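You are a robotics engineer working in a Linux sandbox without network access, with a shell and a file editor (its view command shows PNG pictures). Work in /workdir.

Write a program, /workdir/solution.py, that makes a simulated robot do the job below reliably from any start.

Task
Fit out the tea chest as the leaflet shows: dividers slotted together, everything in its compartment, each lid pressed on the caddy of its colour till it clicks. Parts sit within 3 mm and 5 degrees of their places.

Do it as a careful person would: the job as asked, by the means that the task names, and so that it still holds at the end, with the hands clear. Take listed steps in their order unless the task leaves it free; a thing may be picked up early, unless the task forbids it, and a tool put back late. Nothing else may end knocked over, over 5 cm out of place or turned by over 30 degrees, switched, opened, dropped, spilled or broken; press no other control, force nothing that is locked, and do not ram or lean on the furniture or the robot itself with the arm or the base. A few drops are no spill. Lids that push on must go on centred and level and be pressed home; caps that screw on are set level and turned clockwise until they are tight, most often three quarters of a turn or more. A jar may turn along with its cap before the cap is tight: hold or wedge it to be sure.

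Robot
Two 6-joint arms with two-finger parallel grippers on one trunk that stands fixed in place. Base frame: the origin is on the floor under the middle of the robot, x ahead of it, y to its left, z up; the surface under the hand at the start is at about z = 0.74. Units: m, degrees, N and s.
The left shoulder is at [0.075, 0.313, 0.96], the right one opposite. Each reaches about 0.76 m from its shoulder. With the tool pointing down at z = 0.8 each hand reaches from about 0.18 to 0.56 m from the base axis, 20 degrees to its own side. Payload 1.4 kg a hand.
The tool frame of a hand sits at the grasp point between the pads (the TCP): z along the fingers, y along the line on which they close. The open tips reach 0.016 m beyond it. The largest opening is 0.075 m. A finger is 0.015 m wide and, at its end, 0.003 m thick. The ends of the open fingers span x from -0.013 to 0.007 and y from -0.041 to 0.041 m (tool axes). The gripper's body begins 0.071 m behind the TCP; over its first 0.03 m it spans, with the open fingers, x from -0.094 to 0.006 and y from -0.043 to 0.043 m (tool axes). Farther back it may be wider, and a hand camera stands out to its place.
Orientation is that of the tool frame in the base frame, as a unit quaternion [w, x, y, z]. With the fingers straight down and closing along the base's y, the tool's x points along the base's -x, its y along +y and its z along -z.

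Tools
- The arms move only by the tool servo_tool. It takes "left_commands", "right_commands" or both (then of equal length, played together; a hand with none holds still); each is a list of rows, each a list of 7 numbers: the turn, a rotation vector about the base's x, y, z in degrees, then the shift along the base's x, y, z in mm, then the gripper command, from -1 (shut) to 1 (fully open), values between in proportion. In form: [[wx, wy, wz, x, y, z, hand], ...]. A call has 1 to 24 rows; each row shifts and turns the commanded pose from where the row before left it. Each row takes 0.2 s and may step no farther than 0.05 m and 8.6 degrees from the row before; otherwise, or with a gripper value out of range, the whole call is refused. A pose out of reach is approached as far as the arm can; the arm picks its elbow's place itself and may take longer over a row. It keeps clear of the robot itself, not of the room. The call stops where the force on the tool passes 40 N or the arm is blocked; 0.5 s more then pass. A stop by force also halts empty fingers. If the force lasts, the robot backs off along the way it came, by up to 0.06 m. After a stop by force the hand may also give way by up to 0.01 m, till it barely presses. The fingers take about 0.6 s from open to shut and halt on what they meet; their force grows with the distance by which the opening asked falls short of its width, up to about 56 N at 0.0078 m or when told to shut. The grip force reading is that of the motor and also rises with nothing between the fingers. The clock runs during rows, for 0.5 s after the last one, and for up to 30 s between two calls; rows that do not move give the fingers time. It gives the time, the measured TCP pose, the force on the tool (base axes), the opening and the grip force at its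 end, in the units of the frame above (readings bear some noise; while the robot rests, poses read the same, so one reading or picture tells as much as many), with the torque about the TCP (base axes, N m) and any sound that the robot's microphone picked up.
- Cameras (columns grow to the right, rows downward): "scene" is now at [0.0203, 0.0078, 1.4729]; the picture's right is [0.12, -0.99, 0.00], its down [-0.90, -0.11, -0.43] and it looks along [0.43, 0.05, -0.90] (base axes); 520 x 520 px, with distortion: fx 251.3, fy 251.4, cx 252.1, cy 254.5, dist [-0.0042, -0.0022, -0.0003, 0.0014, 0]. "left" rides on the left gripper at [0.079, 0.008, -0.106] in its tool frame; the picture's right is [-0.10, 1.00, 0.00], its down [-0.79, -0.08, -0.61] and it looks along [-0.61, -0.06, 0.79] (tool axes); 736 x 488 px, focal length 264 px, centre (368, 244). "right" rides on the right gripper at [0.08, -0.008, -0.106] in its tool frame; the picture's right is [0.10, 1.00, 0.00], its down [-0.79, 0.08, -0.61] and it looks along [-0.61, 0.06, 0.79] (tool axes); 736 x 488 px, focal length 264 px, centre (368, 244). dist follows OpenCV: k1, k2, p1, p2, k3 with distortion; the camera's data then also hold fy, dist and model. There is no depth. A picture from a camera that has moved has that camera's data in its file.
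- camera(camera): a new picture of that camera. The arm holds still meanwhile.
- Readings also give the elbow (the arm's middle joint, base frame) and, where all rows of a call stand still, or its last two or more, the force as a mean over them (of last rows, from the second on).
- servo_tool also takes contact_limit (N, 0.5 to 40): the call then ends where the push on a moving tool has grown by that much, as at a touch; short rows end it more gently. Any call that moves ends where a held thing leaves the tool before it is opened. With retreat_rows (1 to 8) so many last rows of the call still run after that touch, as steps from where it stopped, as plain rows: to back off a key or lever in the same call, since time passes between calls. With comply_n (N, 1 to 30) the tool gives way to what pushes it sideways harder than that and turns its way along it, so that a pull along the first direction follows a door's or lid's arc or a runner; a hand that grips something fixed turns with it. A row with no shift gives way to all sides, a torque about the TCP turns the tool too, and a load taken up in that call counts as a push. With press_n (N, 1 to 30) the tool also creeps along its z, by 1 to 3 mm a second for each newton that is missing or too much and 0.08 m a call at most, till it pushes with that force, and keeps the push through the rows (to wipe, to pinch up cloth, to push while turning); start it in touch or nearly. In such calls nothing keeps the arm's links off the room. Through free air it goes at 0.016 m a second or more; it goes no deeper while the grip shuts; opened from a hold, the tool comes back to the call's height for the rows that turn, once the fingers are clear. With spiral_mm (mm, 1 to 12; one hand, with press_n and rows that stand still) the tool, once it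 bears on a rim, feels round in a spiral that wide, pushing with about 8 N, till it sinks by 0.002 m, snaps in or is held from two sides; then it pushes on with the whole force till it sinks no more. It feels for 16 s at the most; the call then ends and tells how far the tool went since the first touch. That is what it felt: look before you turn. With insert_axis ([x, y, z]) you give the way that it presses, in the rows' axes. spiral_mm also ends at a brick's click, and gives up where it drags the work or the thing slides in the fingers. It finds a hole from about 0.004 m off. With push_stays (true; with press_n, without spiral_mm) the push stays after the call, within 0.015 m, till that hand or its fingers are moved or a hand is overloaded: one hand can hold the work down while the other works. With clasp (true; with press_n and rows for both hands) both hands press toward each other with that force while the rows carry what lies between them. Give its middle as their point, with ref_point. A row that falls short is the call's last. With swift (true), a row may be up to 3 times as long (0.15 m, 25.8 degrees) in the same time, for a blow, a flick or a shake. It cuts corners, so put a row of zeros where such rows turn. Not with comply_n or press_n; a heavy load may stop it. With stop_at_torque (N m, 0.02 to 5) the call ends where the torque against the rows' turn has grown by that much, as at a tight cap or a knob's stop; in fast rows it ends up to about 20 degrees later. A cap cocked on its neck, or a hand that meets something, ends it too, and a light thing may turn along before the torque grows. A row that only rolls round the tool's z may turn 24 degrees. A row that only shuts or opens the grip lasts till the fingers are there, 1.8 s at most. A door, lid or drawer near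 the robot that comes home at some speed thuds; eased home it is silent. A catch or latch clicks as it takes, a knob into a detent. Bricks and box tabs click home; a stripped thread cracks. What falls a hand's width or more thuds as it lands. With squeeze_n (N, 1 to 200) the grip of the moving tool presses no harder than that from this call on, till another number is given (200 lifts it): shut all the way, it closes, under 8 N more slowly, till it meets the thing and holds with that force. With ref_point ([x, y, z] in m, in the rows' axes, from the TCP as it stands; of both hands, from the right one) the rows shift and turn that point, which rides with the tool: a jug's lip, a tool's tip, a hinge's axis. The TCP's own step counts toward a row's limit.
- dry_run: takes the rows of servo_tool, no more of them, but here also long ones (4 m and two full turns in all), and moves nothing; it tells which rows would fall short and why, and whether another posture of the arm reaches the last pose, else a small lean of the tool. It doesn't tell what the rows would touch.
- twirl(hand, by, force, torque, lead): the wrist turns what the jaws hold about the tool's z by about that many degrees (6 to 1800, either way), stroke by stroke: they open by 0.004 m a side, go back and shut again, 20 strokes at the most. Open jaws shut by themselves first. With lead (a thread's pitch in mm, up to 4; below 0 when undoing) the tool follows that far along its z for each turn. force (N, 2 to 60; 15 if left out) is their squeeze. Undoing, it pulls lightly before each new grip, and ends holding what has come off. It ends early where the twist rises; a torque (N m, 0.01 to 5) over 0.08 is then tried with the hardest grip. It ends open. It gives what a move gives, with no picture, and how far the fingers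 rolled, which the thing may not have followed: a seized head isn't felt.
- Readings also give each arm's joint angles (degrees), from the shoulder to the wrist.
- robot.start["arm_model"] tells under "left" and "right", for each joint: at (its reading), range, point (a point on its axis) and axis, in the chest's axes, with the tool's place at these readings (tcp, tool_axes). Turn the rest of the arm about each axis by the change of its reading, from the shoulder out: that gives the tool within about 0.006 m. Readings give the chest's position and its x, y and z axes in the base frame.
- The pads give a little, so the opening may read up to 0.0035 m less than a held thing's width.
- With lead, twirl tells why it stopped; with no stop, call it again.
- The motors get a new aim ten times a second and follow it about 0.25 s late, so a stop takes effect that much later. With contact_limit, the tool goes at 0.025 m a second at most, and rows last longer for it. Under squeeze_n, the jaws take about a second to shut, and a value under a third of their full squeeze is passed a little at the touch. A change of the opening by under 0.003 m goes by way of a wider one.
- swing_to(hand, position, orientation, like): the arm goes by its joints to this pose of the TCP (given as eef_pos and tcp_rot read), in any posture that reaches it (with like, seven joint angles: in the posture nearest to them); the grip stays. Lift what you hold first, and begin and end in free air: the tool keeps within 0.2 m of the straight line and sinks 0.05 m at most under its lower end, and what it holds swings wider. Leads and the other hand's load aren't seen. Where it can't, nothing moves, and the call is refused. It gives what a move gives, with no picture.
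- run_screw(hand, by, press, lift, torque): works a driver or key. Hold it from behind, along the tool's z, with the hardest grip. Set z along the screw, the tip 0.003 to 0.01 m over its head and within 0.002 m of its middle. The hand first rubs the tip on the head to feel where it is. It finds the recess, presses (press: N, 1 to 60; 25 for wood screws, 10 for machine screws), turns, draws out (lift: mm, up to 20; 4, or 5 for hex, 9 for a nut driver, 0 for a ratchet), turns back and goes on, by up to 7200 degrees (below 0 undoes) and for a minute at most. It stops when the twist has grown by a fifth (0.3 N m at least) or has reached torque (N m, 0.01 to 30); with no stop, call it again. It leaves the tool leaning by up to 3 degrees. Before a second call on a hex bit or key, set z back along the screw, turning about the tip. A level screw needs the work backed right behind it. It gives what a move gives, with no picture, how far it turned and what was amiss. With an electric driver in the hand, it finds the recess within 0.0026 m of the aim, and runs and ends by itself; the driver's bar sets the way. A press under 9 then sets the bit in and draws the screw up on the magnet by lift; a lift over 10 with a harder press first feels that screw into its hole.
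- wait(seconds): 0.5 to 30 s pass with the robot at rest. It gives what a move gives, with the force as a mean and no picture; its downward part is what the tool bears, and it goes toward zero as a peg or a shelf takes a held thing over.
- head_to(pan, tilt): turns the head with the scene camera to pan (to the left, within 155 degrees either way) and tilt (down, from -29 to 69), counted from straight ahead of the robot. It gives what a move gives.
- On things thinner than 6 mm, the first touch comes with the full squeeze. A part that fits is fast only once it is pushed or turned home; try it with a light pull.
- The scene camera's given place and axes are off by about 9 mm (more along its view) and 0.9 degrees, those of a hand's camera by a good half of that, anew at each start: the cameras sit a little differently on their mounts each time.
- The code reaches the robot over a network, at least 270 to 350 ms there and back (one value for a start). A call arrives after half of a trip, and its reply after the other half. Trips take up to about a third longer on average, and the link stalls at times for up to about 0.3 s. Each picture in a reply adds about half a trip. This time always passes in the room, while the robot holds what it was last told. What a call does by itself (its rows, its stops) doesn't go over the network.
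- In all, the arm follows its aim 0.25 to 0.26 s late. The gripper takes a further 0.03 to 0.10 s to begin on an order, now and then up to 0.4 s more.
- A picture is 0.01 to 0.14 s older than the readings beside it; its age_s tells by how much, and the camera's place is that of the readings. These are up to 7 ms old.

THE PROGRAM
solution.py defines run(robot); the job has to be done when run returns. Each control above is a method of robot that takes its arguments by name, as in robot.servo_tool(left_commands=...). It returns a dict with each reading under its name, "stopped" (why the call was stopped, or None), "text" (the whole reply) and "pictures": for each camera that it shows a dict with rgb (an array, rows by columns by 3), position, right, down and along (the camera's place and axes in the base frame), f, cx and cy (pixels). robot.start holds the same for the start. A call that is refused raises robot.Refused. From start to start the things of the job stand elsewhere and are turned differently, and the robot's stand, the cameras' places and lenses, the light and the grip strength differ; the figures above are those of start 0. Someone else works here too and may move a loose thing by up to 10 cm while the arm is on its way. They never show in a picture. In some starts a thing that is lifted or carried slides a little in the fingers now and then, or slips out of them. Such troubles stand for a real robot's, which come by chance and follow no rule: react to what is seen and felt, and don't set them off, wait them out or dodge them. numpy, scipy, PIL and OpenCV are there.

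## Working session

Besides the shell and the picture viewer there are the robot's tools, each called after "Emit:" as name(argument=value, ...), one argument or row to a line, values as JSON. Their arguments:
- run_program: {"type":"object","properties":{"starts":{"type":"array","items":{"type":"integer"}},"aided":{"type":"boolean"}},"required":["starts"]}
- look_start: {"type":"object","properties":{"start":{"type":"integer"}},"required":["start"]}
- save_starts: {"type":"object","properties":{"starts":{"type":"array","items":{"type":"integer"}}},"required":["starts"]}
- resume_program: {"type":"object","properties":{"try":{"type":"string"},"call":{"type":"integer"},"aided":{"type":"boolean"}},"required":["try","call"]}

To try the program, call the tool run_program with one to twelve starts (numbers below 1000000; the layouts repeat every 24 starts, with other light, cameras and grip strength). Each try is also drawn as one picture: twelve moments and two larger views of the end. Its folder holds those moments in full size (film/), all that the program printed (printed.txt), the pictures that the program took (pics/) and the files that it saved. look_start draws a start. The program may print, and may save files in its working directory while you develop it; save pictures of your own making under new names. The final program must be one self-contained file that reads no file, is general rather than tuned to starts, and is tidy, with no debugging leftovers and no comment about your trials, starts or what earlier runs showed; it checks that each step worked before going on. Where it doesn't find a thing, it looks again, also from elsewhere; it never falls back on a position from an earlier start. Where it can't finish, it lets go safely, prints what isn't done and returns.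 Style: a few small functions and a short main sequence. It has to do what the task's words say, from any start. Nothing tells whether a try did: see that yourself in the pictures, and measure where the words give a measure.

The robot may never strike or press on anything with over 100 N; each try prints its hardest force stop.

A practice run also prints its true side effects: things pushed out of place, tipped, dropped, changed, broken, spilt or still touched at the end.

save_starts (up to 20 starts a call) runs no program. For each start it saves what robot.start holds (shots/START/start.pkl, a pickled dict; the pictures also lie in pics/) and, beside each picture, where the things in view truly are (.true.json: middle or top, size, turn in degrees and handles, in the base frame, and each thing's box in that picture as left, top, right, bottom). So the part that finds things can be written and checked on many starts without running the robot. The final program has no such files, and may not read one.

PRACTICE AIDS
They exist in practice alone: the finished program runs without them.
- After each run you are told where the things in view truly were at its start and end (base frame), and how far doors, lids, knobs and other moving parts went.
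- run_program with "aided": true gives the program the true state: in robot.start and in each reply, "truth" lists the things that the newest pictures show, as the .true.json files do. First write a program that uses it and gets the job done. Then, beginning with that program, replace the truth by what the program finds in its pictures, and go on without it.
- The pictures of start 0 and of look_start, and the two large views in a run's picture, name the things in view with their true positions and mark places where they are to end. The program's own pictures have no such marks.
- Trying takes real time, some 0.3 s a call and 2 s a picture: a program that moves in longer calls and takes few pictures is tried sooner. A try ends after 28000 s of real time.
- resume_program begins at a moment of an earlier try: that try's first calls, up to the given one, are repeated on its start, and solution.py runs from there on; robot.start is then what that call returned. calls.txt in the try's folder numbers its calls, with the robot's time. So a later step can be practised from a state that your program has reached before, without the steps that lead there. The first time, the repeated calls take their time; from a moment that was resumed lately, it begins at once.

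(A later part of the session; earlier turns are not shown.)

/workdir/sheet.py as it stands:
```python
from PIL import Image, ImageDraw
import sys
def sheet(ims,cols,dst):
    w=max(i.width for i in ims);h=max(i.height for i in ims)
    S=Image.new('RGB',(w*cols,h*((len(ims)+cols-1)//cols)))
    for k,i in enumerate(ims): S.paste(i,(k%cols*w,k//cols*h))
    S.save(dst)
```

```bash
cd /workdir && cat src/g_plan.py
```

```text
# ---------------------------------------------------------------- planning grips

# How far beyond the TCP the middle of a thing is held, and what speaks against holding it farther out.
PINCH, SHALLOW_PINCHES = 8., {13: 5, 19: 11, 22: 16}
# For each kind: the height of the fingertips over its foot, and the places along it to grip.
GRIPS = {"long divider": (22, (0, -56, -112)), "short divider": (22, (-29,)), "carton": (42, (0,)),
         "caddy": (41, (0,)), "closed caddy": (51, (0,)), "jar": (43, (0,)), "lid": (2.5, (0,))}
PICK_GAP, RELEASE_GAP, RAKE_GAP = 18., 7., 7.
RELEASE_HEIGHT = 3.
RELAY_COST, RISKY_COST = 8., 36.
BODY_FRONT, ARM_GAP, FAR_OFF = 170., 180., 670.


def ways_to_hold(thing):
    """Tool poses in the thing's frame, and what speaks against each.

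    A thing is held by its top, and by the very fingertips if it is far off.
    One that has toppled is held by its sides, or by its ends if there is no room beside it.
    """
    def by_top(tilts, pinch, height, along=0):
        attitudes = pointing(0, tilts) @ shift(z=-pinch)
        tips = apply(attitudes, finger_sections(0)[0, 0])[..., Z].min(1)
        return shift(x=along, z=height - tips) @ attitudes

    height, places = GRIPS[thing.kind]
    # A lid that lies aslant rests on a mat's edge, which the fingertips have to clear.
    height += 3 * (thing.kind == "lid" and 5 < lean_of(thing.pose) < 30)
    tilts = np.arange(-40, 71, 5)
    # Tilted backward, the hand's camera looks straight down on the load, which hides how it leans.
    blindness = 6 * ramp(tilts, -5, -20) * ("divider" not in thing.kind)
    groups = [(by_top(tilts, PINCH, height, along), rank + blindness) for rank, along in enumerate(places)]
    if "divider" not in thing.kind:
        tilts, farthest = (np.arange(48, 57), 19) if thing.kind == "lid" else (np.arange(58, 75, 2), 22)
        groups += [(by_top(tilts, pinch, thing.size[Z] - 8), cost)
                   for pinch, cost in SHALLOW_PINCHES.items() if pinch <= farthest]
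    if "divider" not in thing.kind and thing.toppled:
        groups += [(shift(z=thing.size[Z] * .58) @ pointing(0, np.arange(-175, 180, 10)) @ shift(z=-PINCH - 3), 0)]
    if thing.tall and thing.toppled:
        across = shift(z=thing.size[Z] / 2) @ turn(X, np.array([90, -90])) @ shift(z=thing.size[Y] / 2 + 2)
        groups += [(across @ pointing(0, tilt), 2) for tilt in ([0] if thing.round else [0, 20, 40])]
    return (np.concatenate([ways for ways, _ in groups]),
            np.concatenate([np.broadcast_to(costs, len(ways)) for ways, costs in groups]))


def pinched_axis(pose, tools):
    """Along which of its axes the fingers would close on a thing at the pose."""
    return np.where(abs(tools[..., :3, Y] @ pose[:3, Z]) > .7, Z, Y)


def spun(thing, pose):
    """The poses in which the thing looks the same; of a round one, the first has a level y."""
    if not thing.round:
        return pose @ turn(Z, np.arange(0, 360, 90 if thing.size[X] == thing.size[Y] else 180))
    level = np.degrees(np.arctan2(pose[Z, Y], pose[Z, X]))
    return pose @ turn(Z, level + np.arange(0, 360, 10))


def tool_costs(bench, arm, thing, pose, tools, leeway=0):
    """How awkward each tool pose is for holding the thing at the pose.

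    The cost is endless where the arm does not reach or the hand would touch something.
    """
    hands = np.array([hand_points(width + bench.gap_at(pose)) for width in thing.size])
    clearance = 5 * ramp(hands[Y, :, Z], -15, -70) - leeway
    low, high = (BODY_FRONT, bench.bounds[0, Y] - 150, min(thing.bottom(pose), TABLE + 10)), bench.bounds[1]
    costs = np.full(tools.shape[:-2], np.inf)
    joints, margins = arm.joints_for(tools)
    usable = (margins > -leeway) & (apply(tools, hands[Y, ::5])[..., Z].min(-1) > low[Z] - leeway)
    usable[usable] = arm_gap(arm.side, joints[usable], PARKED) > ARM_GAP - 5 * leeway
    if usable.any():
        points = apply(tools[usable], hands[pinched_axis(pose, tools[usable])])
        near = [solid for solid in bench.solids(thing) if distances(place_of(pose), [solid]) < 260]
        x, y, z = np.moveaxis(points, -1, 0)
        room = np.minimum.reduce([high[X] - x, x - low[X], high[Y] - y, y - low[Y], 3 * (z - low[Z])])
        room[z < CRUISE] = np.minimum(room[z < CRUISE], distances(points[z < CRUISE], near))
        room = (room - clearance).min(-1)
        margins = np.minimum(margins[usable], arm.joints_for(shift(z=45) @ tools[usable])[1]).clip(-2)
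        costs[usable] = (np.where(room > 0, 8 * np.exp(-room / 2.5), np.inf) + 8 * np.exp(-margins / 5)
                         + ((180 - lean_of(tools[usable])) / 40) ** 2 + abs(joints[usable][:, 5]) / 300
                         + 1.5 * arm.staleness(tools[usable]))
    return costs


def grip_costs(bench, arm, thing, pose, ways):
    """For each way to hold the thing at the pose: the best tool pose, and its cost."""
    tools = spun(thing, pose) @ ways[:, None]
    costs = tool_costs(bench, arm, thing, pose, tools)
    return tools[np.arange(len(ways)), costs.argmin(1)], costs.min(1)


def stops_for(bench, thing):
    """Poses in which the thing may be put down: on the strip in front of the chest, or in its rack."""
    if "divider" in thing.kind:
        return [] if thing.taken_at is None else [thing.taken_at]
    spots = apply(bench.chest.pose, np.transpose(grid((-135, -175), (0, -65, 65, -130, 130), [20])))
    spots = spots[(distances(spots, bench.solids(thing)) > 45) & (spots[:, X] > bench.bounds[0, X] + 40)]
    places = [(spot, rest) for spot in spots for rest in rests(thing, False)]
    if thing.toppled:
        places += [(spot, rest) for spot in spots[:3] for rest in rests(thing, True)[:12]]
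    return [shift(*spot[:2], TABLE + height) @ attitude @ shift(z=-thing.size[Z] / 2)
            for spot, (attitude, height) in places]


def hazard(bench, thing, pose):
    """What speaks against a stop: the table's edge, loose things near by, and doubt that it is free."""
    place = place_of(thing.middle(pose))
    crowding = [(8 if part.toppled else 1.5) * ramp(distances(place, part.solids()), 110, 45)
                for part in bench.loose_parts(thing)]
    lost = [part.last_seen for part in bench.parts if part.pose is None and part.last_seen is not None]
    doubt = sum(6 * ramp(norm((place - spot)[:2]), 65, 45) for spot in bench.doubtful + lost)
    return 2.5 * ramp(place[X] - bench.bounds[0, X], 100, 50) + max(crowding, default=0) + doubt


def rake_start(bench, arm, rake, lid):
    """Where a rake is to begin: beside the lid, and as far beyond it as the arm reaches."""
    x, y, _ = place_of(lid.pose) - shoulder(arm.side)
    angles = np.outer((45, 55, 62, 68, 73), (-1, 1)).ravel()
    starts = (shift(*lid.pose[:2, 3], lid.bottom(lid.pose) + 7)
              @ turn(Z, np.degrees(np.arctan2(y, x)) + angles) @ shift(x=RAKE_GAP + (lid.size[X] + rake.size[X]) / 2))
    ways, penalties = ways_to_hold(rake)
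    costs = [min(grip_costs(bench, arm, rake, start, ways)[1] + penalties) for start in starts]
    return starts[np.argmin(costs + .6 * abs(angles))]


class Plan:
    """How a thing best gets to its goal: at once, or by way of stops on the table."""

    def __init__(self, bench, thing, goal):
        self.bench, self.thing = bench, thing
        self.ways, self.penalties = ways_to_hold(thing)
        self.poses = [goal] + stops_for(bench, thing)
        costs = np.array([[self.putting(arm, k, self.ways)[1] + self.penalties for arm in bench.arms]
                          for k in range(len(self.poses))])
        relay_costs = RELAY_COST + np.array([hazard(bench, thing, pose) for pose in self.poses[1:]])
        self.remaining = np.array([0] + [np.inf] * (len(costs) - 1))
        for _ in range(4):
            self.onward = (costs + self.remaining[:, None, None]).min(0)
            self.remaining[1:] = relay_costs + (costs[1:] + self.onward).min((1, 2))

    def putting(self, arm, k, ways, height=0):
        tools, costs = grip_costs(self.bench, arm, self.thing, shift(z=height) @ self.poses[k], ways)
        if self.bench.over_chest(place_of(self.poses[k])):
            costs = 2 * costs + np.interp(180 - lean_of(tools), (30, 45, 55), (0, 7.5, 40), right=np.inf)
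            costs += 8 * ramp(arm.joints_for(tools)[0][:, 2], STRETCHED - 5, STRETCHED - 20)
        return shift(z=-height) @ tools, costs

    def taking(self, arm):
        """What it costs to begin with this arm, the way to hold the thing, and the tool pose."""
        tools, costs = grip_costs(self.bench, arm, self.thing, self.thing.pose, self.ways)
        costs += self.penalties + self.onward[self.bench.arms.index(arm)]
        return costs.min(), self.ways[costs.argmin()], tools[costs.argmin()]

    def destination(self, arm, goal_allowed):
        """Where the arm had best put the thing as it now holds it, and whether that is the goal.

        If the hold suits no place, the hand goes back to where it took the thing.
        """
        hold, height = arm.load[1], RELEASE_HEIGHT * self.thing.tall
        tools, costs = map(np.concatenate, zip(*(self.putting(arm, k, inv(hold)[None], height)
                                                 for k in range(len(self.poses)))))
        costs += np.minimum(self.remaining, 99)
        costs[0] += 0 if goal_allowed else np.inf
        if np.isinf(costs.min()):
            return arm.grasp @ hold, False
        arm.tried.append(tools[costs.argmin()])
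        return arm.tried[-1] @ hold, costs.argmin() == 0
```

```bash
cd /workdir && cat src/d_arm.py
```

```text
# ---------------------------------------------------------------- arms

TABLE, MAT = 740., 8.
CRUISE = TABLE + 92
# By how many degrees each joint trails its command through friction, and gives under 1 N m.
FRICTION = np.array([.24, .38, .3, .3, .24, .19])
SOFTNESS = np.array([1., 1, 1, 4.2, 4.2, 4.2])
# By how many degrees the base joint trails its motor, whose angle is what is read.
PLAY = .09
# What may be amiss with an arm: joint offsets, the seat of its hand, the seat of its base.
ERROR_SPREAD = np.array([.8, 1, 1, 4, 3, 4, 1, 1, .7, .3, .3, .2, 10, 2.5, 4, .25, .8, .01])
# How far ahead of its seat a thing is aimed at first, for the way it settles as the fingers open.
ALLOWANCES = {"caddy": (-1., 0.), "closed caddy": (1.1, 0.), "carton": (.3, 0.), "jar": (.2, 0.)}
PARKED = np.array([-25., -22, 112, 78, 90, -25])
# With its elbow bent by less than this, an arm may rock for a while after a move.
STRETCHED = 50.
MOST_ROWS = 24


def camera_pose(picture):
    pose = shift(*np.multiply(picture["position"], 1000))
    axes = np.transpose([picture[axis] for axis in ("right", "down", "along")])
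    pose[:3, :3] = Rotation.from_matrix(axes).as_matrix()
    return pose


def tool_reading(reply, name):
    w, x, y, z = reply[f"{name}_tcp_rot"]
    pose = shift(*np.multiply(reply[f"{name}_eef_pos"], 1000))
    pose[:3, :3] = Rotation.from_quat([x, y, z, w]).as_matrix()
    return pose


def white_of(rgb):
    pixels = rgb[::4, ::4].reshape(-1, 3).astype(float)
    brightness = pixels.sum(1)
    return np.median(pixels[brightness >= np.percentile(brightness, 85)], 0)


def sway(*pictures):
    """By how many pixels the scene beyond the fingers has shifted between two pictures."""
    return norm(np.array(cv2.phaseCorrelate(*(picture["rgb"][:200].mean(2) for picture in pictures))[0]))


class Arm:
    """One arm. Its methods take and give true poses; joint angles are as they are read."""

    def __init__(self, robot, name, side):
        self.robot, self.name, self.side = robot, name, side
        self.error = np.zeros(len(ERROR_SPREAD))
        self.grip, self.load, self.white, self.clicked = 1., None, None, False
        self.grasp, self.goes_left, self.allowances = None, 0, dict(ALLOWANCES)
        self.joints, self.tried = inverse(side, tool_reading(robot.start, name))[0], []
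        self.take_reading(robot.start)
        self.aim, self.command, self.drift = self.joints, self.joints, np.zeros(6)
        self.given_mount = inv(forward(side, self.joints)) @ camera_pose(robot.start["pictures"][name])
        self.mount = self.given_mount

    def take_reading(self, reply):
        self.opening = reply[f"{self.name}_grip_width"] * 1000
        self.reply = reply
        self.follow(tool_reading(reply, self.name))

    def follow(self, reading):
        """Takes the joint angles, and the place of the load, from a tool pose as it is read."""
        joints = inverse(self.side, reading)[0]
        self.lag = np.clip(joints[0] - self.joints[0], -PLAY, PLAY)
        self.joints = joints - [self.lag, 0, 0, 0, 0, 0]
        if self.load:
            self.load[0].pose = self.tool @ self.load[1]

    @staticmethod
    def joint_errors(joints, error):
        """By how much the joints truly differ from their readings: offsets, and sag."""
        out = np.sin(np.radians(np.cumsum(joints[..., 1:4], -1) - [0, ELBOW_BEND, 0]))
        return error[:6] + out @ [[0, .57, 0, 0, 0, 0], [0, .3, .15, 0, 0, 0], [0, 0, .1, .7, 0, 0]]

    def base_error(self, error):
        return shift(*shoulder(self.side)) @ twist(error[12:]) @ shift(*-shoulder(self.side))

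    def tool_at(self, joints, error=None):
        error = self.error if error is None else error
        true = joints + self.joint_errors(joints, error)
        return self.base_error(error) @ forward(self.side, true) @ twist(error[6:12])

    @property
    def tool(self):
        return self.tool_at(self.joints)

    def joints_for(self, tool):
        """The joint readings for the pose(s), and the margin left to the arm's limits."""
        tool = inv(self.base_error(self.error)) @ tool @ inv(twist(self.error[6:12]))
        true, slack = inverse(self.side, tool)
        joints = true - self.joint_errors(true - self.joint_errors(true, self.error), self.error)
        room = np.minimum(joints - LOWEST, HIGHEST - joints).min(-1) - 3
        return joints, np.minimum(np.minimum(room, slack - 2), joints[..., 2] - ELBOW_BEND - 6)

    def inward(self, pose):
        """The level direction from the pose to the shoulder."""
        return unit((shoulder(self.side) - place_of(pose)) * [1, 1, 0])

    def drawn_in(self, tool, margin=0):
        """The pose, drawn toward the shoulder as far as it takes to reach it with the margin."""
        poses = shift(*np.outer(self.inward(tool), np.arange(0, 150, 2))) @ tool
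        margins = self.joints_for(poses)[1]
        return poses[np.argmax(margins > (margin if margins.max() > margin else 0))]

    def staleness(self, tools):
        """How much each of the poses is like one that has been tried for the same part."""
        return sum(np.exp(-norm(step_between(tools, tried) / [40, 40, 40, 25, 25, 25]) ** 2) for tried in self.tried)

    def points(self):
        """Points on the hand and on what it holds, in the tool frame."""
        points = hand_points(self.opening)
        if self.load:
            thing, hold = self.load
            points = np.vstack([points, thing.corners(hold)])
        return points

    def bottom(self, tool):
        return apply(tool, self.points())[..., Z].min(-1)

    def send(self, path):
        """Commands a list of joint angles, and makes sure of the load."""
        path = [self.command, *path]
        path = [self.command] + [row for a, b in zip(path, path[1:]) for row in self.swing(a, b, 48, 8.4)]
        poses = forward(self.side, np.array(path))
        rows = [[*map(float, step[3:]), *map(float, step[:3]), self.grip]
                for step in step_between(poses[:-1], poses[1:])]
        for first in range(0, len(rows), MOST_ROWS):
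            try:
                reply = self.robot.servo_tool(**{f"{self.name}_commands": rows[first:first + MOST_ROWS]})
            except self.robot.Refused as refusal:
                self.rebase()
                raise Setback(f"a move of the {self.name} arm was refused: {refusal}")
            self.take_reading(reply)
            self.command = path[min(first + MOST_ROWS, len(rows))]
            self.clicked |= "snap" in reply["text"] or "click" in reply["text"]
            trouble = reply["stopped"] or "out of reach" in reply["text"] and "out of reach"
            if trouble:
                self.rebase()
            if self.load and self.opening < .7 * self.load[0].size[Y] - 1.5:
                thing, self.load = self.load[0], None
                raise thing.lose("has slipped out")
            if trouble:
                raise Setback(f"the {self.name} arm fell short: {trouble}")

    def rebase(self):
        """Lets the place where the arm has come to rest count as its aim."""
        self.aim, self.command = self.joints, self.joints + self.drift

    def push(self, path):
        """Leads the joints along a path, each commanded ahead by what friction holds back."""
        commands = []
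        for joints in path:
            self.drift = np.clip(self.drift + 8 * (joints - self.aim), -FRICTION, FRICTION)
            self.aim = joints
            commands.append(joints + self.drift)
        self.send(commands + commands[-1:])

    def move(self, path):
        """Follows a path through free air."""
        self.push(path)
        if norm(place_of(self.tool) - place_of(self.tool_at(self.aim))) > 12:
            self.push([self.aim])
        miss = step_between(self.tool, self.tool_at(self.aim))
        LOG('  move', self.name, len(path), 'miss', -miss, 'F', self.reply[f'{self.name}_force'])
        self.rebase()
        if norm(miss[:3]) > 28:
            raise Setback(f"the {self.name} arm did not get where it was sent")

    def swing(self, start, end, pace=36., turning=7.):
        """Rows that lead by the joints from start to end."""
        for count in itertools.count(1):
            path = np.linspace(start, end, count + 1)
            poses = forward(self.side, path)
            steps = step_between(poses[:-1], poses[1:])
            if norm(steps[:, :3]).max() <= pace and norm(steps[:, 3:]).max() <= turning:
                return list(path[1:])

    def line(self, start, goal, pace):
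        """Rows that lead straight from the joint angles at start to the goal pose."""
        pose = self.tool_at(start)
        step = step_between(pose, goal)
        count = int(max(norm(step[:3]) / pace, norm(step[3:]) / min(6, pace / 2))) + 1
        path = [start]
        for k in range(1, count + 1):
            path += self.swing(path[-1], self.joints_for(self.drawn_in(stepped(pose, step * k / count)))[0])
        return path[1:]

    def raised(self, tool, height):
        return self.drawn_in(shift(z=max(0, height - self.bottom(tool))) @ tool, 6)

    def lookout(self, tool, height=CRUISE):
        """A pose over the given one in which the arm is not at full stretch."""
        tool = self.raised(tool, height)
        return shift(*self.inward(tool) * 12 * ramp(self.joints_for(tool)[0][2], 42, 26)) @ tool

    def route(self, goal):
        """Rows that lead up, over all that stands on the table, and down to the goal.

        The arm strays more on a long swing, which therefore goes higher.
        """
        lowest = CRUISE + 18 * ramp(norm((place_of(goal) - place_of(self.tool))[:2]), 40, 280)
        for height in lowest + np.arange(0, 120, 10):
            up, over = self.raised(self.tool_at(self.aim), height), self.lookout(goal, height)
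            across = self.swing(self.joints_for(up)[0], self.joints_for(over)[0])
            if self.bottom(self.tool_at(np.array(across))).min() > lowest - 4:
                break
        rise = self.line(self.aim, up, 25)
        rise += rise[-1:] * (len(rise) > 1)
        descent = self.line(across[-1], goal, 20)
        return rise + across + across[-1:] * (len(descent) > 1) + descent

    def travel(self, goal):
        self.move(self.route(goal))

    def slide(self, goal, pace=12.):
        self.move(self.line(self.aim, goal, pace))

    def rise(self):
        """Draws the hand straight up, clear of all that stands on the table."""
        if self.bottom(self.tool) < CRUISE - 10:
            self.move(self.line(self.aim, self.raised(self.tool, CRUISE), 10))

    def settle(self, goal, within=.7, tries=6):
        """Nudges the load, or else the fingertips, to the goal; the height may be less exact."""
        points = self.load[0].corners(self.load[1]) if self.load else np.array([[0, 0, 16.]])
        lead = self.joints.copy()
        for _ in range(tries):
            miss = apply(goal, points) - apply(self.tool, points)
            if (np.maximum(norm(miss[:, :2]), abs(miss[:, Z]) - 1.3) < within + norm(points) / 200).all():
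                break
            aim = self.drawn_in(shift(z=-np.clip(miss[:, Z].mean(), -.7, .7)) @ goal)
            nudge = .8 * (self.joints_for(aim)[0] - self.joints)
            lead += nudge
            nudge[0] += .8 * (np.clip(5 * nudge[0], -PLAY, PLAY) - self.lag)
            self.send([self.command + nudge])
            held_up = norm(jacobian(self.side, self.joints)[:3] @ (lead - self.joints)) > 14
            if held_up:
                self.send([self.command + self.joints - lead])
            self.drift = np.clip(self.command - self.joints, -FRICTION, FRICTION)
            self.rebase()
            LOG('    nudge', step_between(goal, self.tool))
            if held_up:
                raise Setback(f"something holds the {self.name} hand up")

    def lean(self, goal, pace):
        """Aims at a goal that something may be in the way of."""
        self.push(self.line(self.aim, goal, pace))
        LOG('  lean', self.name, 'miss', step_between(goal, self.tool), 'F', self.reply[f'{self.name}_force'], self.reply[f'{self.name}_wrist_torque'])

    def press(self, force):
        """Pushes straight down with the force, till the next move."""
        give = SOFTNESS * np.degrees(jacobian(self.side, self.joints)[Z]) * -force / 1000
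        self.send([*np.linspace(self.command, self.aim + self.drift + give, 7)[[1, 2, 3, 4, 5, 6, 6, 6]]])
        LOG('  press', force, 'miss', step_between(self.tool_at(self.aim), self.tool), 'F', self.reply[f'{self.name}_force'], self.clicked)

    def park(self):
        if abs(self.joints - PARKED).max() > 3:
            self.travel(self.tool_at(PARKED))

    def holding(self, pose):
        """The tool pose at which the load has the given pose."""
        return pose @ inv(self.load[1])

        """The opening that the fingers take with the next move."""
        self.grip = float(np.clip(2 * opening / FULL_OPENING - 1, -1, 1))

    def grip_now(self, opening):
        self.set_grip(opening)
        self.push([self.aim])

    def picture(self):
        """A picture from the hand's camera, taken when the arm does not rock."""
        pictures = []
        while len(pictures) < (6 if self.joints[2] < STRETCHED else 1):
            pictures.append(self.robot.camera(camera=self.name)["pictures"][self.name])
            if len(pictures) > 1 and sway(*pictures[-2:]) < 1.5:
                break
        if len(pictures) > 2: LOG('ROCK', self.name, self.joints, [round(sway(a, b), 1) for a, b in zip(pictures, pictures[1:])])
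        return pictures[-1]

    def look(self):
        picture = self.picture()
        self.follow(camera_pose(picture) @ inv(self.given_mount))
        if self.white is None:
            self.white = white_of(picture["rgb"])
        view = View(picture, self.tool @ self.mount, self.white)
        view.cover(self.tool, self.opening)
        view.arm, view.joints = self, self.joints
        return view
```

```bash
cd /workdir && cat src/h_bench.py; cat ov.sh lg.sh
```

```text
# ---------------------------------------------------------------- the bench

FLOOR, DEPTH, LID_SEAT = 8., 37.7, 50.
IN_PLANE = np.array([1, 0, 1, 0, 1, 0])
TEAS = ("green", "yellow", "red", "blue", "purple")
ROW = (112, 56, 0, -56, -112)
# The leaflet, in its order: what goes where in the chest.
LEAFLET = (
    [("long divider", "wood", shift(z=FLOOR) @ turn(Z, 90))]
    + [("short divider", "wood", shift(0, y, FLOOR)) for y in (-84, -28, 28, 84)]
    + [("caddy", tea, shift(28, y, FLOOR)) for tea, y in zip(TEAS, ROW)]
    + [("lid", tea, shift(28, y, FLOOR + LID_SEAT)) for tea, y in zip(TEAS, ROW)]
    + [("carton", "pink", shift(-28, 0, FLOOR))]
    + [("jar", colour, shift(-28, y, FLOOR))
       for colour, y in (("amber", -112), ("white", -56), ("white", 56), ("amber", 112))])


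class Slot:
    """A place in the chest, and the part that has been put there."""

    def __init__(self, kind, colour, place):
        self.kind, self.colour, self.place, self.part = kind, colour, place, None
        self.tolerance, self.steps_left, self.blocked = 2., 26, False

    def __str__(self):
        return f"{self.colour} {self.kind} at y = {self.place[Y, 3]:.0f} mm"

    def suits(self, part):
        return (part.kind, part.colour) == (self.kind, self.colour)

    def filled(self):
        return self.part is not None and self.part.stowed

    def miss(self, chest):
        """How far the part is off its place, in mm; a degree counts as 0.6 mm."""
        off = inv(chest.pose @ self.place) @ self.part.pose
        heading = 0 if self.part.round else abs((heading_of(off) + 45) % 90 - 45)
        return max(norm(place_of(off)), .6 * lean_of(off), .6 * heading)

    def done(self, chest):
        """Whether the part sits well enough. A caddy is centred when it gets its lid."""
        return self.filled() and self.miss(chest) < min(self.tolerance, 2.8) + 3 * (self.kind == "caddy")


class Bench:
    """The arms, and what is known of the table: the chest, the parts, and their slots."""

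    def __init__(self, robot):
        self.arms = [Arm(robot, "left", 1), Arm(robot, "right", -1)]
        self.slots = [Slot(*entry) for entry in LEAFLET]
        self.parts = [Thing(kind, colour) for kind, colour, _ in LEAFLET]
        self.robot, self.chest, self.bounds, self.chest_lost, self.doubtful = robot, None, None, False, []

    def get_to_know(self):
        """Calibrates the arms, and finds the chest, the table's edges and the parts."""
        for arm in self.arms:
            arm.park()
        self.chest = find_chest(self.robot)
        views = survey(self.arms, self.chest, table_spots(self.chest), calibrate(self.arms, self.chest))
        self.bounds = table_bounds(views, self.chest)
        detect(views, [self.chest] + self.parts, self.parts, table_floor(self.bounds))
        LOG('bounds', self.bounds - place_of(self.chest.pose), 'missing', [str(part) for part in self.parts if part.pose is None])

    def clear_view(self):
        for arm in self.arms:
            arm.rise()
            if not arm.load:
                arm.set_grip(FULL_OPENING)
            arm.park()

    def search(self, thing):
        """Looks for a thing around where it was last seen, or else for all loose ones anew."""
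        spots, floors = table_spots(self.chest), table_floor(self.bounds)
        wanted = [part for part in self.parts if part.pose is None]
        if thing.searches > 1 or thing.last_seen is not None and self.over_chest(thing.last_seen):
            floors = np.vstack([floors, chest_floors(self.chest)])
        if thing.last_seen is not None and thing.searches % 2 == 0:
            spots = spots[norm((spots - thing.last_seen)[:, :2]) < 140]
            floors = floors[norm((floors - thing.last_seen)[:, :2]) < 220]
        else:
            wanted = [part for part in self.parts if not part.stowed]
        thing.searches += 1
        self.clear_view()
        views = survey(self.arms, self.chest, spots)
        for part in wanted:
            part.pose = None
        detect(views, [self.chest] + self.parts, wanted, floors)
        LOG('search', thing, None if thing.pose is None else untwist(thing.pose))
        if thing.pose is None:
            raise Setback(f"the {thing} is not to be seen")

    def search_chest(self):
        self.clear_view()
        self.set_chest(find_chest(self.robot).pose)
        self.chest_lost = False

    def other(self, arm):
        return self.arms[arm is self.arms[0]]

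    def part(self, kind, colour):
        return next(part for part in self.parts if (part.kind, part.colour) == (kind, colour))

    def seat_for(self, part, *preferred):
        """The pose in the chest that the part is bound for."""
        slots = [*preferred, *sorted(self.slots, key=Slot.filled)]
        return self.chest.pose @ next(slot.place for slot in slots if slot.suits(part))

    def assign(self, slot, part):
        for other in self.slots:
            if other.part is part:
                other.part = None
        slot.part = part

    def ready(self, slot):
        """Whether the earlier steps that the slot builds on are done."""
        return all(other.filled() for other in self.slots[:self.slots.index(slot)]
                   if "divider" in other.kind or slot.kind == "lid" and other.colour == slot.colour)

    def join(self, slot, arm):
        """Notes that the lid in the arm's fingers and its caddy are one thing from now on."""
        lid, caddy, lower = slot.part, self.part("caddy", slot.colour), shift(z=-LID_SEAT)
        closed = Thing("closed caddy", slot.colour, lid.pose @ lower)
        arm.load, arm.grasp, arm.goes_left = (closed, arm.load[1] @ lower), arm.tool, 2
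        slot.kind, slot.place, slot.part = closed.kind, slot.place @ lower, closed
        self.parts = [part for part in self.parts if part not in (lid, caddy)] + [closed]
        self.slots = [other for other in self.slots if other.part is not caddy]

    def loose_parts(self, *but):
        return [part for part in self.parts if part.pose is not None and not part.stowed and part not in but]

    def solids(self, *but):
        return solids_of([self.chest] + self.parts, but)

    def screens(self, view, *but):
        """All that may hide something from a hand's camera, the other hand included."""
        other = self.other(view.arm)
        return self.solids(*but) + hand_solids(other.tool, other.opening)

    def over_chest(self, point):
        return (abs(apply(inv(self.chest.pose), point))[:2] < self.chest.size[:2] / 2).all()

    def gap_at(self, pose):
        """By how much the fingers may open wider than a thing at the pose."""
        return RELEASE_GAP if self.over_chest(place_of(pose)) else PICK_GAP

    def set_chest(self, pose):
        for part in self.parts:
            if part.stowed:
                part.pose = pose @ inv(self.chest.pose) @ part.pose
        self.chest.pose = pose

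    def dividers(self):
        return [part for part in self.parts if part.stowed and "divider" in part.kind]

    def chest_edges(self, eye):
        """The edges of the chest, and the far top edges of the dividers in it."""
        edges = self.chest.edges(eye)
        for part in self.dividers():
            seat = inv(self.chest.pose) @ part.pose
            away = -np.sign(apply(inv(seat), eye)[Y])
            ends = apply(seat, np.array([(x * part.size[X], 2 * away, part.size[Z]) for x in (-.47, .47)]))
            edges += line(*ends, seat[:3, Y] * away, part.colour)
        return edges

    def chest_in(self, view):
        """The chest's pose as the picture shows it."""
        start = shift(*self.chest.pose[:2, 3], TABLE) @ turn(Z, heading_of(self.chest.pose))
        screens = self.screens(view, self.chest, *self.dividers())
        for slack in (4, 12, 30):
            fit = Fit(view, self.chest_edges, start, start, (slack, slack, 2.5, .6, .6, slack / 4), screens)
            LOG('  chest', view.arm.name, fit.offset, 'q', fit.quality, 'shown', fit.shown)
            SHOW(view, fit, 'chest')
            if fit.quality > .6:
                return fit.pose
        self.chest_lost = True
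        raise Setback("the chest is not where it was")

    def look_at_chest(self, arm):
        view = arm.look()
        self.set_chest(self.chest_in(view))
        return view

    def standing(self, view, part):
        """Fits a part that stands on the chest's floor."""
        seat = inv(self.chest.pose) @ part.pose
        start = self.chest.pose @ shift(*seat[:2, 3], FLOOR) @ turn(Z, heading_of(seat))
        fit = Fit(view, part.edges, start, start, (2.5, 2.5, .3, .1, .1, 3), self.screens(view, part))
        LOG('  standing', part, untwist(inv(self.chest.pose) @ fit.pose), 'q', fit.support, fit.tint, 'shown', fit.shown)
        SHOW(view, fit, str(part))
        return fit

    def check(self, view, part):
        """Takes from a picture where a part stands in the chest. Tells whether it shows."""
        fit = self.standing(view, part)
        if fit.found():
            part.pose = fit.pose
        TRUTH('stowed', self, part)
        return fit.found()

    def measure_standing(self, arm):
        """Takes from a picture how the load sits in the fingers while it stands in the chest."""
        thing = arm.load[0]
        self.check(self.look_at_chest(arm), thing)
        arm.load = thing, inv(arm.tool) @ thing.pose

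    def review(self):
        """Looks from several sides at where the parts stand in the chest."""
        sightings = {part: [] for part in self.parts if part.stowed and part not in self.dividers()}
        self.clear_view()
        for view in survey(self.arms, self.chest, self.chest.corners()):
            self.set_chest(self.chest_in(view))
            for part, seen in sightings.items():
                fit = self.standing(view, part)
                if fit.found():
                    seen.append((untwist(inv(part.pose) @ fit.pose), (fit.shown * fit.support) ** 2))
        for part, seen in sightings.items():
            if seen:
                offsets, weights = zip(*seen)
                part.pose = part.pose @ twist(np.average(offsets, 0, weights))
                TRUTH('review', self, part)
            else:
                part.lose("is not in its compartment")

    def sight(self, arm, thing, slack, height):
        """Takes a thing's pose from a new picture."""
        view = self.look_at_chest(arm) if self.over_chest(place_of(thing.pose)) else arm.look()
        if thing.stowed:
            self.check(view, thing)
            return
        fit = refit(view, thing, thing.pose, slack, self.screens(view, thing), height)
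        LOG('  sight', thing, step_between(thing.pose, fit.pose), 'q', fit.support, fit.tint, 'shown', fit.shown)
        SHOW(view, fit, str(thing))
        if not fit.found():
            raise thing.lose("is not where it was")
        thing.pose = fit.pose

    def measure(self, arm, watcher=None):
        """Takes from pictures where the chest is, and how the arm's load sits in its fingers.

        A watcher's side view adds how the load has slid and turned between the pads.
        """
        view, thing = self.look_at_chest(arm), arm.load[0]
        start, pinch = arm.tool @ twist(untwist(arm.load[1]) * IN_PLANE), arm.tool @ shift(z=PINCH)
        if watcher:
            side = watcher.look()
            side.pose = self.chest.pose @ inv(self.chest_in(side)) @ side.pose
        for spread in ((3, .7, 3, .6, 4, .6), (8, 1, 8, 1, 12, 1)):
            fit = Fit(view.uncovered(), thing.edges, start, pinch, spread,
                      self.screens(view, thing) + hand_solids(arm.tool, arm.opening))
            LOG('  load', thing, fit.offset, 'q', fit.support, fit.tint, 'shown', fit.shown)
            SHOW(view, fit, 'load')
            if watcher:
                fit = Fit(side, thing.edges, fit.pose if fit.found() else start, pinch,
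                          spread * IN_PLANE + .01, self.screens(side, thing))
                LOG('  side', thing, fit.offset, 'q', fit.support, fit.tint, 'shown', fit.shown)
                SHOW(side, fit, 'load')
            if fit.found():
                thing.pose, arm.load = fit.pose, (thing, inv(arm.tool) @ fit.pose)
                TRUTH('held', self, thing)
                return view
        raise Setback(f"the {thing} is not to be seen in the fingers")
# ov.sh run [from]: overview
grep -h -e SETBACK -e " take " -e destination -e FAILED -e DONE -e TEXT -e "search " -e gripped -e TEST -e CANNOT -e Error -e "line " runs/$1/out.txt | awk -v a=${2:-0} -v b=${3:-99999} '{n=substr($1,2)+0} (n>=a&&n<=b)||n==0' | sed -E 's/([0-9])\.[0-9]*/\1/g; s/  +/ /g; s/\[ /[/g; s/ p[0-9]+ t[0-9]+\]/]/' | cut -c1-${W:-130}
# lg.sh run from-call to-call
awk -v a=$2 -v b=$3 '{n=substr($1,2)+0} n>=a&&n<=b' runs/$1/out.txt | grep -v -e examine -e fingers -e ' survey ' -e nudge | sed -E "s/  +/ /g; s/\[ /[/g" | cut -c1-${W:-210}
```

```bash
cd /workdir && sh ov.sh 038_start188 | cut -c1-170 | head -90
```

```text
[69] take wood long divider left 7 tilt 30 30 at [550 206 748 0 -0 -179 ]
[73] gripped wood long divider 2 [-0 0 -1 -0 0 0]
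[73] destination True [577 -6 748 0 0 -89] tilt 29 margin 21
[142] DONE wood long divider at y = 0 mm 1 0
[145] take wood short divider left 13 tilt 44 45 at [467 346 747 0 0 0]
[149] gripped wood short divider 3 [-0 0 -0 0 0 -0]
[149] destination True [578 -95 748 -0 0 0] tilt 44 margin 22
[176] DONE wood short divider at y = -84 mm 1 0
[179] take wood short divider left 4 tilt 30 30 at [468 296 747 -0 -0 0]
[185] gripped wood short divider 2 [-0 0 -0 0 -0 0]
[185] destination True [576 -40 744 -0 -0 0] tilt 30 margin 17
[206] DONE wood short divider at y = -28 mm 1 0
[209] take wood short divider left 1 tilt 24 25 at [466 397 747 -0 -0 -179]
[213] gripped wood short divider 3 [-1 -0 -0 -0 0 -0]
[213] destination True [576 16 745 -0 0 1] tilt 24 margin 33
[233] DONE wood short divider at y = 28 mm 1 0
[236] take wood short divider left 1 tilt 20 20 at [468 246 747 -0 -0 0 ]
[242] gripped wood short divider 3 [-1 -0 -0 -0 0 -0]
[242] destination True [578 73 746 0 -0 0] tilt 20 margin 42
[282] DONE wood short divider at y = 84 mm 1 0
[285] take green caddy right 14 tilt 24 20 at [390 -349 744 -0 -14 12]
[289] gripped green caddy 44 [-0 0 -1 0 -0 0]
[289] destination False [442 51 740 -0 0 40 ] tilt 19 margin 33
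[297] take green caddy left 5 tilt 29 30 at [440 48 739 0 0 43]
[301] gripped green caddy 44 [-0 0 -0 0 -0 0]
[301] destination True [604 101 747 0 0 -21] tilt 29 margin 44
[319] DONE green caddy at y = 112 mm 2 3
[322] take yellow caddy right 17 tilt 19 20 at [448 -448 746 0 0 1]
[326] gripped yellow caddy 44 [-0 -0 -1 0 0 -0]
[326] destination False [442 53 740 -0 -0 40 ] tilt 19 margin 32
[334] take yellow caddy left 8 tilt 29 30 at [440 51 739 0 0 44]
[339] gripped yellow caddy 43 [-0 -0 -0 -0 0 0]
[339] destination True [605 45 747 0 -0 -48] tilt 30 margin 19
[361] DONE yellow caddy at y = 56 mm 2 3
[366] take red caddy right 23 tilt 49 50 at [702 -425 745 -0 0 -7]
[375] gripped red caddy 44 [0 0 2 -0 -0 -0]
[375] destination False [443 53 740 -0 0 40 ] tilt 50 margin 63
[384] take red caddy right 12 tilt 39 40 at [446 55 739 -0 0 38]
[388] gripped red caddy 44 [-0 1 -0 0 0 -0 ]
[388] destination True [606 -9 747 -0 -0 44] tilt 40 margin 17
[401] SETBACK something holds the right hand up
[403] destination False [454 123 740 -0 0 50 ] tilt 40 margin 54
[406] SETBACK something holds the right hand up
[408] destination False [455 58 740 0 0 -10 ] tilt 40 margin 45
[416] take red caddy left 15 tilt 39 40 at [455 56 740 0 0 -8]
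[421] gripped red caddy 43 [-0 0 -1 0 0 -0]
[421] destination True [619 -4 749 0 0 -42] tilt 39 margin 29
[436] DONE red caddy at y = 0 mm 5 4
[441] take blue caddy right 35 tilt 69 70 at [782 -315 737 -0 0 17]
[453] gripped blue caddy 0 [0 0 -0 -0 -0 0]
[454] SETBACK the blue caddy was missed
[475] search blue caddy [800 -307 739 0 0 -20]
[479] take blue caddy right 52 tilt 71 72 at [802 -306 738 -0 0 -15]
[492] SETBACK something holds the right hand up
[494] SETBACK no blue caddy is within reach
[531] search blue caddy [802 -305 737 -0 0 16]
[535] take blue caddy right 54 tilt 70 72 at [803 -306 737 -0 1 16]
[543] SETBACK something holds the right hand up
[545] SETBACK no blue caddy is within reach
[545] FAILED blue caddy at y = -56 mm 5 False
[549] take purple caddy right 7 tilt 29 30 at [592 -279 745 -0 0 -9]
[553] gripped purple caddy 44 [0 -0 -0 -0 -0 -0]
[553] destination True [608 -121 747 -0 -0 14] tilt 30 margin 22
[575] DONE purple caddy at y = -112 mm 1 0
[575] SETBACK no blue caddy is within reach
[575] FAILED blue caddy at y = -56 mm 6 False
[580] take green lid right 14 tilt 24 25 at [587 -388 745 -0 0 2]
[587] gripped green lid 47 [1 0 0 -0 -0 0]
[587] destination False [448 53 740 0 -0 40 ] tilt 25 margin 49
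[596] take green lid left 4 tilt 29 30 at [446 50 739 0 0 37]
[600] gripped green lid 47 [-0 -0 -2 0 0 0 ]
[600] destination True [610 103 797 0 0 -32] tilt 29 margin 37
[610] TEXT heard: snap
[623] DONE green closed caddy at y = 112 mm 2 0
[623] SETBACK no blue caddy is within reach
[623] FAILED blue caddy at y = -56 mm 7 False
[627] take yellow lid left 10 tilt 36 35 at [388 -231 744 3 -11 -15]
[633] gripped yellow lid 47 [0 0 0 -0 0 -0]
[633] destination True [606 45 797 0 -0 -59] tilt 35 margin 25
[647] TEXT heard: snap
[660] take yellow closed caddy left 10 tilt 34 35 at [607 45 747 -0 0 -63]
[666] gripped yellow closed caddy 47 [1 -0 -0 -0 -0 -0]
[678] DONE yellow closed caddy at y = 56 mm 2 2
[678] SETBACK no blue caddy is within reach
[678] FAILED blue caddy at y = -56 mm 8 False
[682] take red lid left 11 tilt 39 40 at [420 -124 739 0 0 -13]
[687] gripped red lid 47 [-0 -1 -1 -0 -0 -0]
[687] destination True [605 -9 797 -0 -0 -52] tilt 40 margin 30
[698] TEXT heard: snap
[712] DONE red closed caddy at y = 0 mm 1 1
```

```bash
cd /workdir && grep -n -i "blue caddy" runs/038_start188/out.txt | sed -E "s/  +/ /g" | cut -c1-190 | head -30; W=190 sh lg.sh 038_start188 437 456; cat dy.py
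```

```text
85:[66 p33 t126] examine blue caddy False [ 780.15 -309.66 780. ] 0.79 [ 778.5 -313.82 768.95 -0.01 0.62 13.67]
635:[436 p156 t723] PLAN [('blue caddy', 'left', inf), ('blue caddy', 'right', 29.6)]
638:[441 p158 t736] sight blue caddy [ 4.7 -1.17 -1.34 -0.21 0.27 3.52] q 0.90 0.85 shown 1.00
639:[441 p158 t736] take blue caddy right 35.81 tilt 69.08 70.00 at [ 782.88 -315.03 737.61 -0.21 0.91 17.18]
641:[444 p160 t740] sight blue caddy [ 1.96 -0.55 -2.77 -0.05 -0.32 2.17] q 0.76 0.84 shown 0.91
650:[453 p160 t752] gripped blue caddy 0.00 [ 0.02 0.09 -0.04 -0.19 -0.13 0.01]
651:[454 p160 t754] SETBACK the blue caddy was missed
668:[475 p171 t794] examine blue caddy False [ 802.33 -304.27 780. ] 0.82 [ 800.35 -307.6 769.01 0. 0.59 -20.28]
669:[475 p171 t794] search blue caddy [ 800.05 -307.54 739.01 0. 0.59 -20.28]
670:[475 p171 t794] PLAN [('blue caddy', 'left', inf), ('blue caddy', 'right', 41.3)]
672:[479 p173 t801] sight blue caddy [ 2.77 0.76 -0.9 -0.41 0.27 4.49] q 0.91 0.83 shown 1.00
673:[479 p173 t801] take blue caddy right 52.02 tilt 71.14 72.00 at [ 802.82 -306.78 738.11 -0.47 0.79 -15.79]
675:[483 p175 t807] sight blue caddy [13.82 -0.53 -4.45 0.06 -0.56 3.24] q 0.74 0.80 shown 0.91
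686:[494 p175 t824] PLAN [('blue caddy', 'left', inf), ('blue caddy', 'right', inf)]
687:[494 p175 t824] SETBACK no blue caddy is within reach
716:[531 p194 t892] examine blue caddy False [ 806.77 -309.66 780. ] 0.82 [ 802.76 -304.96 767.77 -0.04 0.55 16.65]
738:[531 p194 t892] search blue caddy [ 802.48 -305.03 737.77 -0.04 0.55 16.65]
739:[531 p194 t892] PLAN [('blue caddy', 'left', inf), ('blue caddy', 'right', 52.8)]
741:[535 p196 t902] sight blue caddy [ 0.94 -1.9 -0.42 -0.11 0.46 0.19] q 0.89 0.85 shown 1.00
742:[535 p196 t902] take blue caddy right 54.47 tilt 70.99 72.00 at [ 803.42 -306.93 737.35 -0.09 1.02 16.84]
744:[539 p198 t908] sight blue caddy [13.51 -0.77 -3.91 0.05 -0.8 -4.64] q 0.75 0.81 shown 0.88
750:[545 p198 t917] PLAN [('blue caddy', 'left', inf), ('blue caddy', 'right', inf)]
751:[545 p198 t917] SETBACK no blue caddy is within reach
752:[545 p198 t917] FAILED blue caddy at y = -56 mm 5 False
796:[575 p209 t960] PLAN [('blue caddy', 'left', inf), ('blue caddy', 'right', inf)]
797:[575 p209 t960] SETBACK no blue caddy is within reach
798:[575 p209 t960] FAILED blue caddy at y = -56 mm 6 False
875:[623 p219 t1051] PLAN [('blue caddy', 'left', inf), ('blue caddy', 'right', inf)]
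876:[623 p219 t1051] SETBACK no blue caddy is within reach
877:[623 p219 t1051] FAILED blue caddy at y = -56 mm 7 False
[437 p156 t730] move left 23 miss [0.3 0.54 1.73 -0.01 -0.37 -0.22] F [2.1, 0.5, 1.4]
[439 p156 t736] move right 18 miss [3.44 -0.02 11.78 -0.06 -1.21 0.72] F [5.0, 0.2, 2.8]
[441 p158 t736] sight blue caddy [4.7 -1.17 -1.34 -0.21 0.27 3.52] q 0.90 0.85 shown 1.00
[441 p158 t736] take blue caddy right 35.81 tilt 69.08 70.00 at [782.88 -315.03 737.61 -0.21 0.91 17.18]
[442 p158 t740] move right 9 miss [-2.25 -0.04 -8.01 0. 0.75 0.07] F [4.2, -0.7, 0.0]
[444 p160 t740] sight blue caddy [1.96 -0.55 -2.77 -0.05 -0.32 2.17] q 0.76 0.84 shown 0.91
[449 p160 t747] move right 2 miss [1.23 -0.55 5.2 -0.19 -0.7 -0.02] F [-2.5, 0.5, 1.2]
[453 p160 t752] gripped blue caddy 0.00 [0.02 0.09 -0.04 -0.19 -0.13 0.01]
[454 p160 t754] SETBACK the blue caddy was missed
[455 p160 t757] move right 9 miss [0.36 -0.66 1.84 -0.01 -0.01 -0. ] F [7.4, -1.1, -0.9]
import pickle,sys,numpy as np
np.set_printoptions(precision=1,suppress=True,linewidth=170)
f=open(f'runs/{sys.argv[1]}/log.pkl','rb'); h=sys.argv[2]; a,b=map(int,sys.argv[3:5])
for k in range(b+1):
    n,kw,r=pickle.load(f)
    if k<a: continue
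    if n=='camera': print(k,n,np.array(r['pictures'][kw['camera']]['position'])*1000, r.get(h+'_eef_pos')); continue
    c=kw.get(h+'_commands')
    print(k,'t',r['clock'],len(c) if c else None,np.sum(c,0)[:6] if c else '',np.array(r[h+'_eef_pos'])*1000,np.array(r[h+'_joint angles']),r[h+'_force'])
```

```bash
cd /workdir && sh ov.sh 038_start202 | grep -n -B2 -A6 "green caddy" | cut -c1-150 | head -50
```

```text
19-[216] destination True [520 115 747 -0 -0 0] tilt 10 margin 32
20-[258] DONE wood short divider at y = 84 mm 1 0
21:[262] take green caddy right 22 tilt 64 65 at [784 -296 737 -0 0 2]
22:[272] gripped green caddy 44 [0 -0 -2 0 -0 0]
23-[272] destination False [385 162 740 -0 -0 50 ] tilt 65 margin 43
24-[273] TEXT stopped in row 8 (right hand): the held thing left the tool; the commanded pose is now the measured one
25:[273] SETBACK the green caddy has slipped out
26:[284] search green caddy [791 -289 765 20 105 100]
27-[287] take purple lid right 1 tilt 24 25 at [626 -320 745 -0 0 -8]
28-[293] gripped purple lid 47 [-0 -0 -0 0 -0 0]
29-[293] destination False [385 97 740 -0 -0 50 ] tilt 25 margin 59
30:[299] SETBACK no green caddy is within reach
31:[328] search green caddy [787 -286 762 22 105 101]
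32:[328] SETBACK no green caddy is within reach
33:[328] FAILED green caddy at y = 112 mm 4 False
34-[330] take yellow caddy right 10 tilt 39 40 at [534 -325 747 -0 0 -1]
35-[337] gripped yellow caddy 44 [-1 0 -1 0 0 0 ]
36-[337] destination True [548 88 746 0 -0 43] tilt 39 margin 33
37-[358] DONE yellow caddy at y = 56 mm 1 1
38:[358] SETBACK no green caddy is within reach
39:[358] FAILED green caddy at y = 112 mm 5 False
40-[362] take red caddy right 7 tilt 29 30 at [497 -460 739 -0 0 -11]
41-[366] gripped red caddy 44 [0 -0 -0 0 0 -0]
42-[366] destination True [549 32 747 0 -0 37 ] tilt 29 margin 21
43-[387] DONE red caddy at y = 0 mm 1 2
44:[387] SETBACK no green caddy is within reach
45:[387] FAILED green caddy at y = 112 mm 6 False
46-[392] take blue caddy right 6 tilt 24 25 at [606 -197 746 -0 0 6]
47-[397] gripped blue caddy 44 [-0 1 -2 -0 0 0 ]
48-[397] destination True [548 -23 747 -0 -0 39] tilt 24 margin 28
49-[421] DONE blue caddy at y = -56 mm 1 0
50:[421] SETBACK no green caddy is within reach
51:[421] FAILED green caddy at y = 112 mm 7 False
52-[425] take purple caddy right 9 tilt 34 35 at [660 -454 738 -0 0 -17]
53-[430] gripped purple caddy 44 [1 -0 1 0 -0 0]
54-[430] destination True [549 -79 747 0 -0 45 ] tilt 35 margin 63
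55-[448] DONE purple caddy at y = -112 mm 1 0
56:[448] SETBACK no green caddy is within reach
57:[448] FAILED green caddy at y = 112 mm 8 False
58-[451] take yellow lid right 12 tilt 39 40 at [328 -349 741 6 -10 -30]
59-[457] gripped yellow lid 47 [-0 -0 0 -0 -0 -0 ]
60-[457] destination True [548 90 797 0 -0 33] tilt 40 margin 30
61-[469] TEXT heard: snap
62-[482] DONE yellow closed caddy at y = 56 mm 1 0
63:[482] SETBACK no green caddy is within reach
64:[482] FAILED green caddy at y = 112 mm 9 False
65-[486] take red lid right 7 tilt 29 30 at [456 -196 746 -0 0 -1]
66-[490] gripped red lid 47 [-0 0 -0 0 -0 0]
67-[490] destination True [549 33 796 0 -0 41] tilt 30 margin 21
68-[505] TEXT heard: snap
```

```bash
cd /workdir && python3 dy.py 038_start188 right 438 456 | cut -c1-200; sed -n 642,650p runs/038_start188/out.txt | sed -E "s/  +/ /g" | cut -c1-150; ls runs/038_start188 | head -20; cat sh.py; ls runs/038_start188/pics | sed -n '1,5p'
```

```text
438 t 734.8 19 [   6.3  -30.1    9.8  491.9   73.5 -194. ] [ 703.9 -318.6  843.3] [-2.9 67.1  0.  39.5 31.2 83.1 -7.9] [6.6, -0.5, 2.2]
439 t 736.1 2 [ 0. -0. -0.  0.  0.  0.] [ 702.9 -318.8  841.7] [-2.9 67.1  0.  39.7 31.2 83.1 -7.9] [5.0, 0.2, 2.8]
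440 camera [ 574.5 -342.8  865.8] None
441 camera [ 574.5 -342.8  865.7] None
442 t 740.4 10 [  3.7 -19.9   1.7  67.9  -7.2 -45.9] [ 768.9 -324.1  787.9] [-4.6 79.3  0.  40.2 -0.6 76.9 -6.3] [4.2, -0.7, 0.0]
443 camera [ 641.  -353.3  767.1] None
444 camera [ 641.  -353.3  767.1] None
445 t 742.7 1 [ 0.1 -0.9  1.6  3.8 -0.7  3.6] [ 772.6 -322.8  787.2] [-4.8 81.5  0.  36.1  1.3 75.3 -6.9] [2.3, 0.3, 0.1]
446 t 743.8 1 [-0.1 -0.7  0.4  0.7 -1.7  4.1] [ 770.1 -324.8  785. ] [-5.1 80.5  0.  38.9 -0.8 74.7 -7.1] [0.1, -0.4, -1.1]
447 t 745.0 1 [-0.1 -0.5  0.3  2.7 -0.1  5.9] [ 777.1 -324.6  795.9] [-5.2 81.7  0.  34.7  1.1 74.3 -7.1] [16.7, -0.9, -3.5]
448 t 746.0 1 [-0.2  0.5  0.  -2.8  1.3 -1.8] [ 771.2 -324.5  789.6] [-5.2 80.5  0.  37.5  0.7 74.3 -7.3] [-17.1, 2.4, 3.7]
449 t 747.6 3 [ -0.2  -0.3   0.    1.4   1.2 -19. ] [ 775.  -323.8  780.6] [-5.  82.6  0.  36.3 -1.4 74.5 -7.5] [-2.5, 0.5, 1.2]
450 t 748.6 1 [ 0.2  0.6  0.  -1.2  0.7 -3.5] [ 775.2 -322.9  774.3] [-4.9 84.3  0.  33.8  0.  74.6 -7.4] [0.5, -0.3, -0.2]
451 t 749.7 1 [ 0.2  0.  -0.  -1.4 -1.6  0.5] [ 772.2 -323.9  772.3] [-5.1 82.9  0.  37.3 -2.2 74.5 -7.5] [-7.2, 0.5, 1.0]
452 t 750.8 1 [ 0.2  0.1 -0.   1.  -0.8  2.1] [ 774.3 -324.6  776.4] [-5.1 83.2  0.  35.7 -1.1 74.5 -7.5] [1.3, -0.1, 0.2]
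453 t 752.9 2 [0. 0. 0. 0. 0. 0.] [ 773.5 -324.8  775.5] [-5.1 83.   0.  36.4 -1.3 74.5 -7.5] [-1.2, 0.6, 0.4]
454 t 754.6 2 [0. 0. 0. 0. 0. 0.] [ 771.9 -324.1  772.4] [-5.2 83.5  0.  35.6 -0.4 74.1 -7.5] [-1.6, 0.1, 0.5]
455 t 757.5 10 [ 0.2 -0.1  0.2 -2.  -0.1 94.6] [ 770.4 -324.8  862.9] [-5.2 73.2  0.  35.6  9.9 74.1 -7.5] [7.4, -1.1, -0.9]
456 t 762.8 22 [  -9.4   51.4  -15.7 -561.4  -66.   152.3] [ 205.9 -388.2 1012.4] [-25.2 -22.3   0.  114.2  78.   89.8 -25.1] [-1.7, 1.3, -5.8]
[445 p160 t742] nudge [-0.55 2.15 -5.99 0.15 0.84 -0.54]
[446 p160 t743] nudge [-3.05 0.06 -8.1 0.18 0.58 -0.38]
[447 p160 t745] nudge [ 3.26 0.35 2.99 0.21 -0.64 0.14]
[448 p160 t746] nudge [-2.02 0.2 -3.54 0.14 0.58 0.02]
[449 p160 t747] move right 2 miss [ 1.23 -0.55 5.2 -0.19 -0.7 -0.02] F [-2.5, 0.5, 1.2]
[450 p160 t748] nudge [ 1.63 -0.23 -1.28 -0.18 -0.03 -0.17]
[451 p160 t749] nudge [-1.26 0.29 -3.21 -0.18 -0.13 -0.05]
[452 p160 t750] nudge [ 0.74 0.31 0.89 -0.17 -0.28 0.01]
[453 p160 t752] gripped blue caddy 0.00 [ 0.02 0.09 -0.04 -0.19 -0.13 0.01]
calls.txt
f034.jpg
f035.jpg
f037.jpg
f039.jpg
f040.jpg
f042.jpg
f043.jpg
f045.jpg
f046.jpg
f048.jpg
f049.jpg
f051.jpg
f052.jpg
f054.jpg
f055.jpg
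f057.jpg
f058.jpg
f060.jpg
f061.jpg
import sys
from sheet import *
# sh.py run cols scale n n n  (f-pictures; n may be n:x0,y0,x1,y1)
run,cols,sc=sys.argv[1],int(sys.argv[2]),float(sys.argv[3]); ims=[]
import glob,os
for a in sys.argv[4:]:
    if '/' in a: run,a=a.split('/')
    n,_,box=a.partition(':'); f=f'runs/{run}/f{int(n):03d}.jpg'
    if not os.path.exists(f): f=[x for x in sorted(glob.glob(f'runs/{run}/pics/*.png'),key=lambda x:int(x.split('/')[-1].split('_')[0])) if '/000_' not in x][int(n)-1]
    im=Image.open(f).convert('RGB')
    if box: im=im.crop(tuple(map(int,box.split(','))))
    ims.append(im.resize((int(im.width*sc),int(im.height*sc)),Image.BICUBIC))
sheet(ims,cols,'v/a.png')
000_left.json
000_left.png
000_right.json
000_right.png
000_scene.json
```

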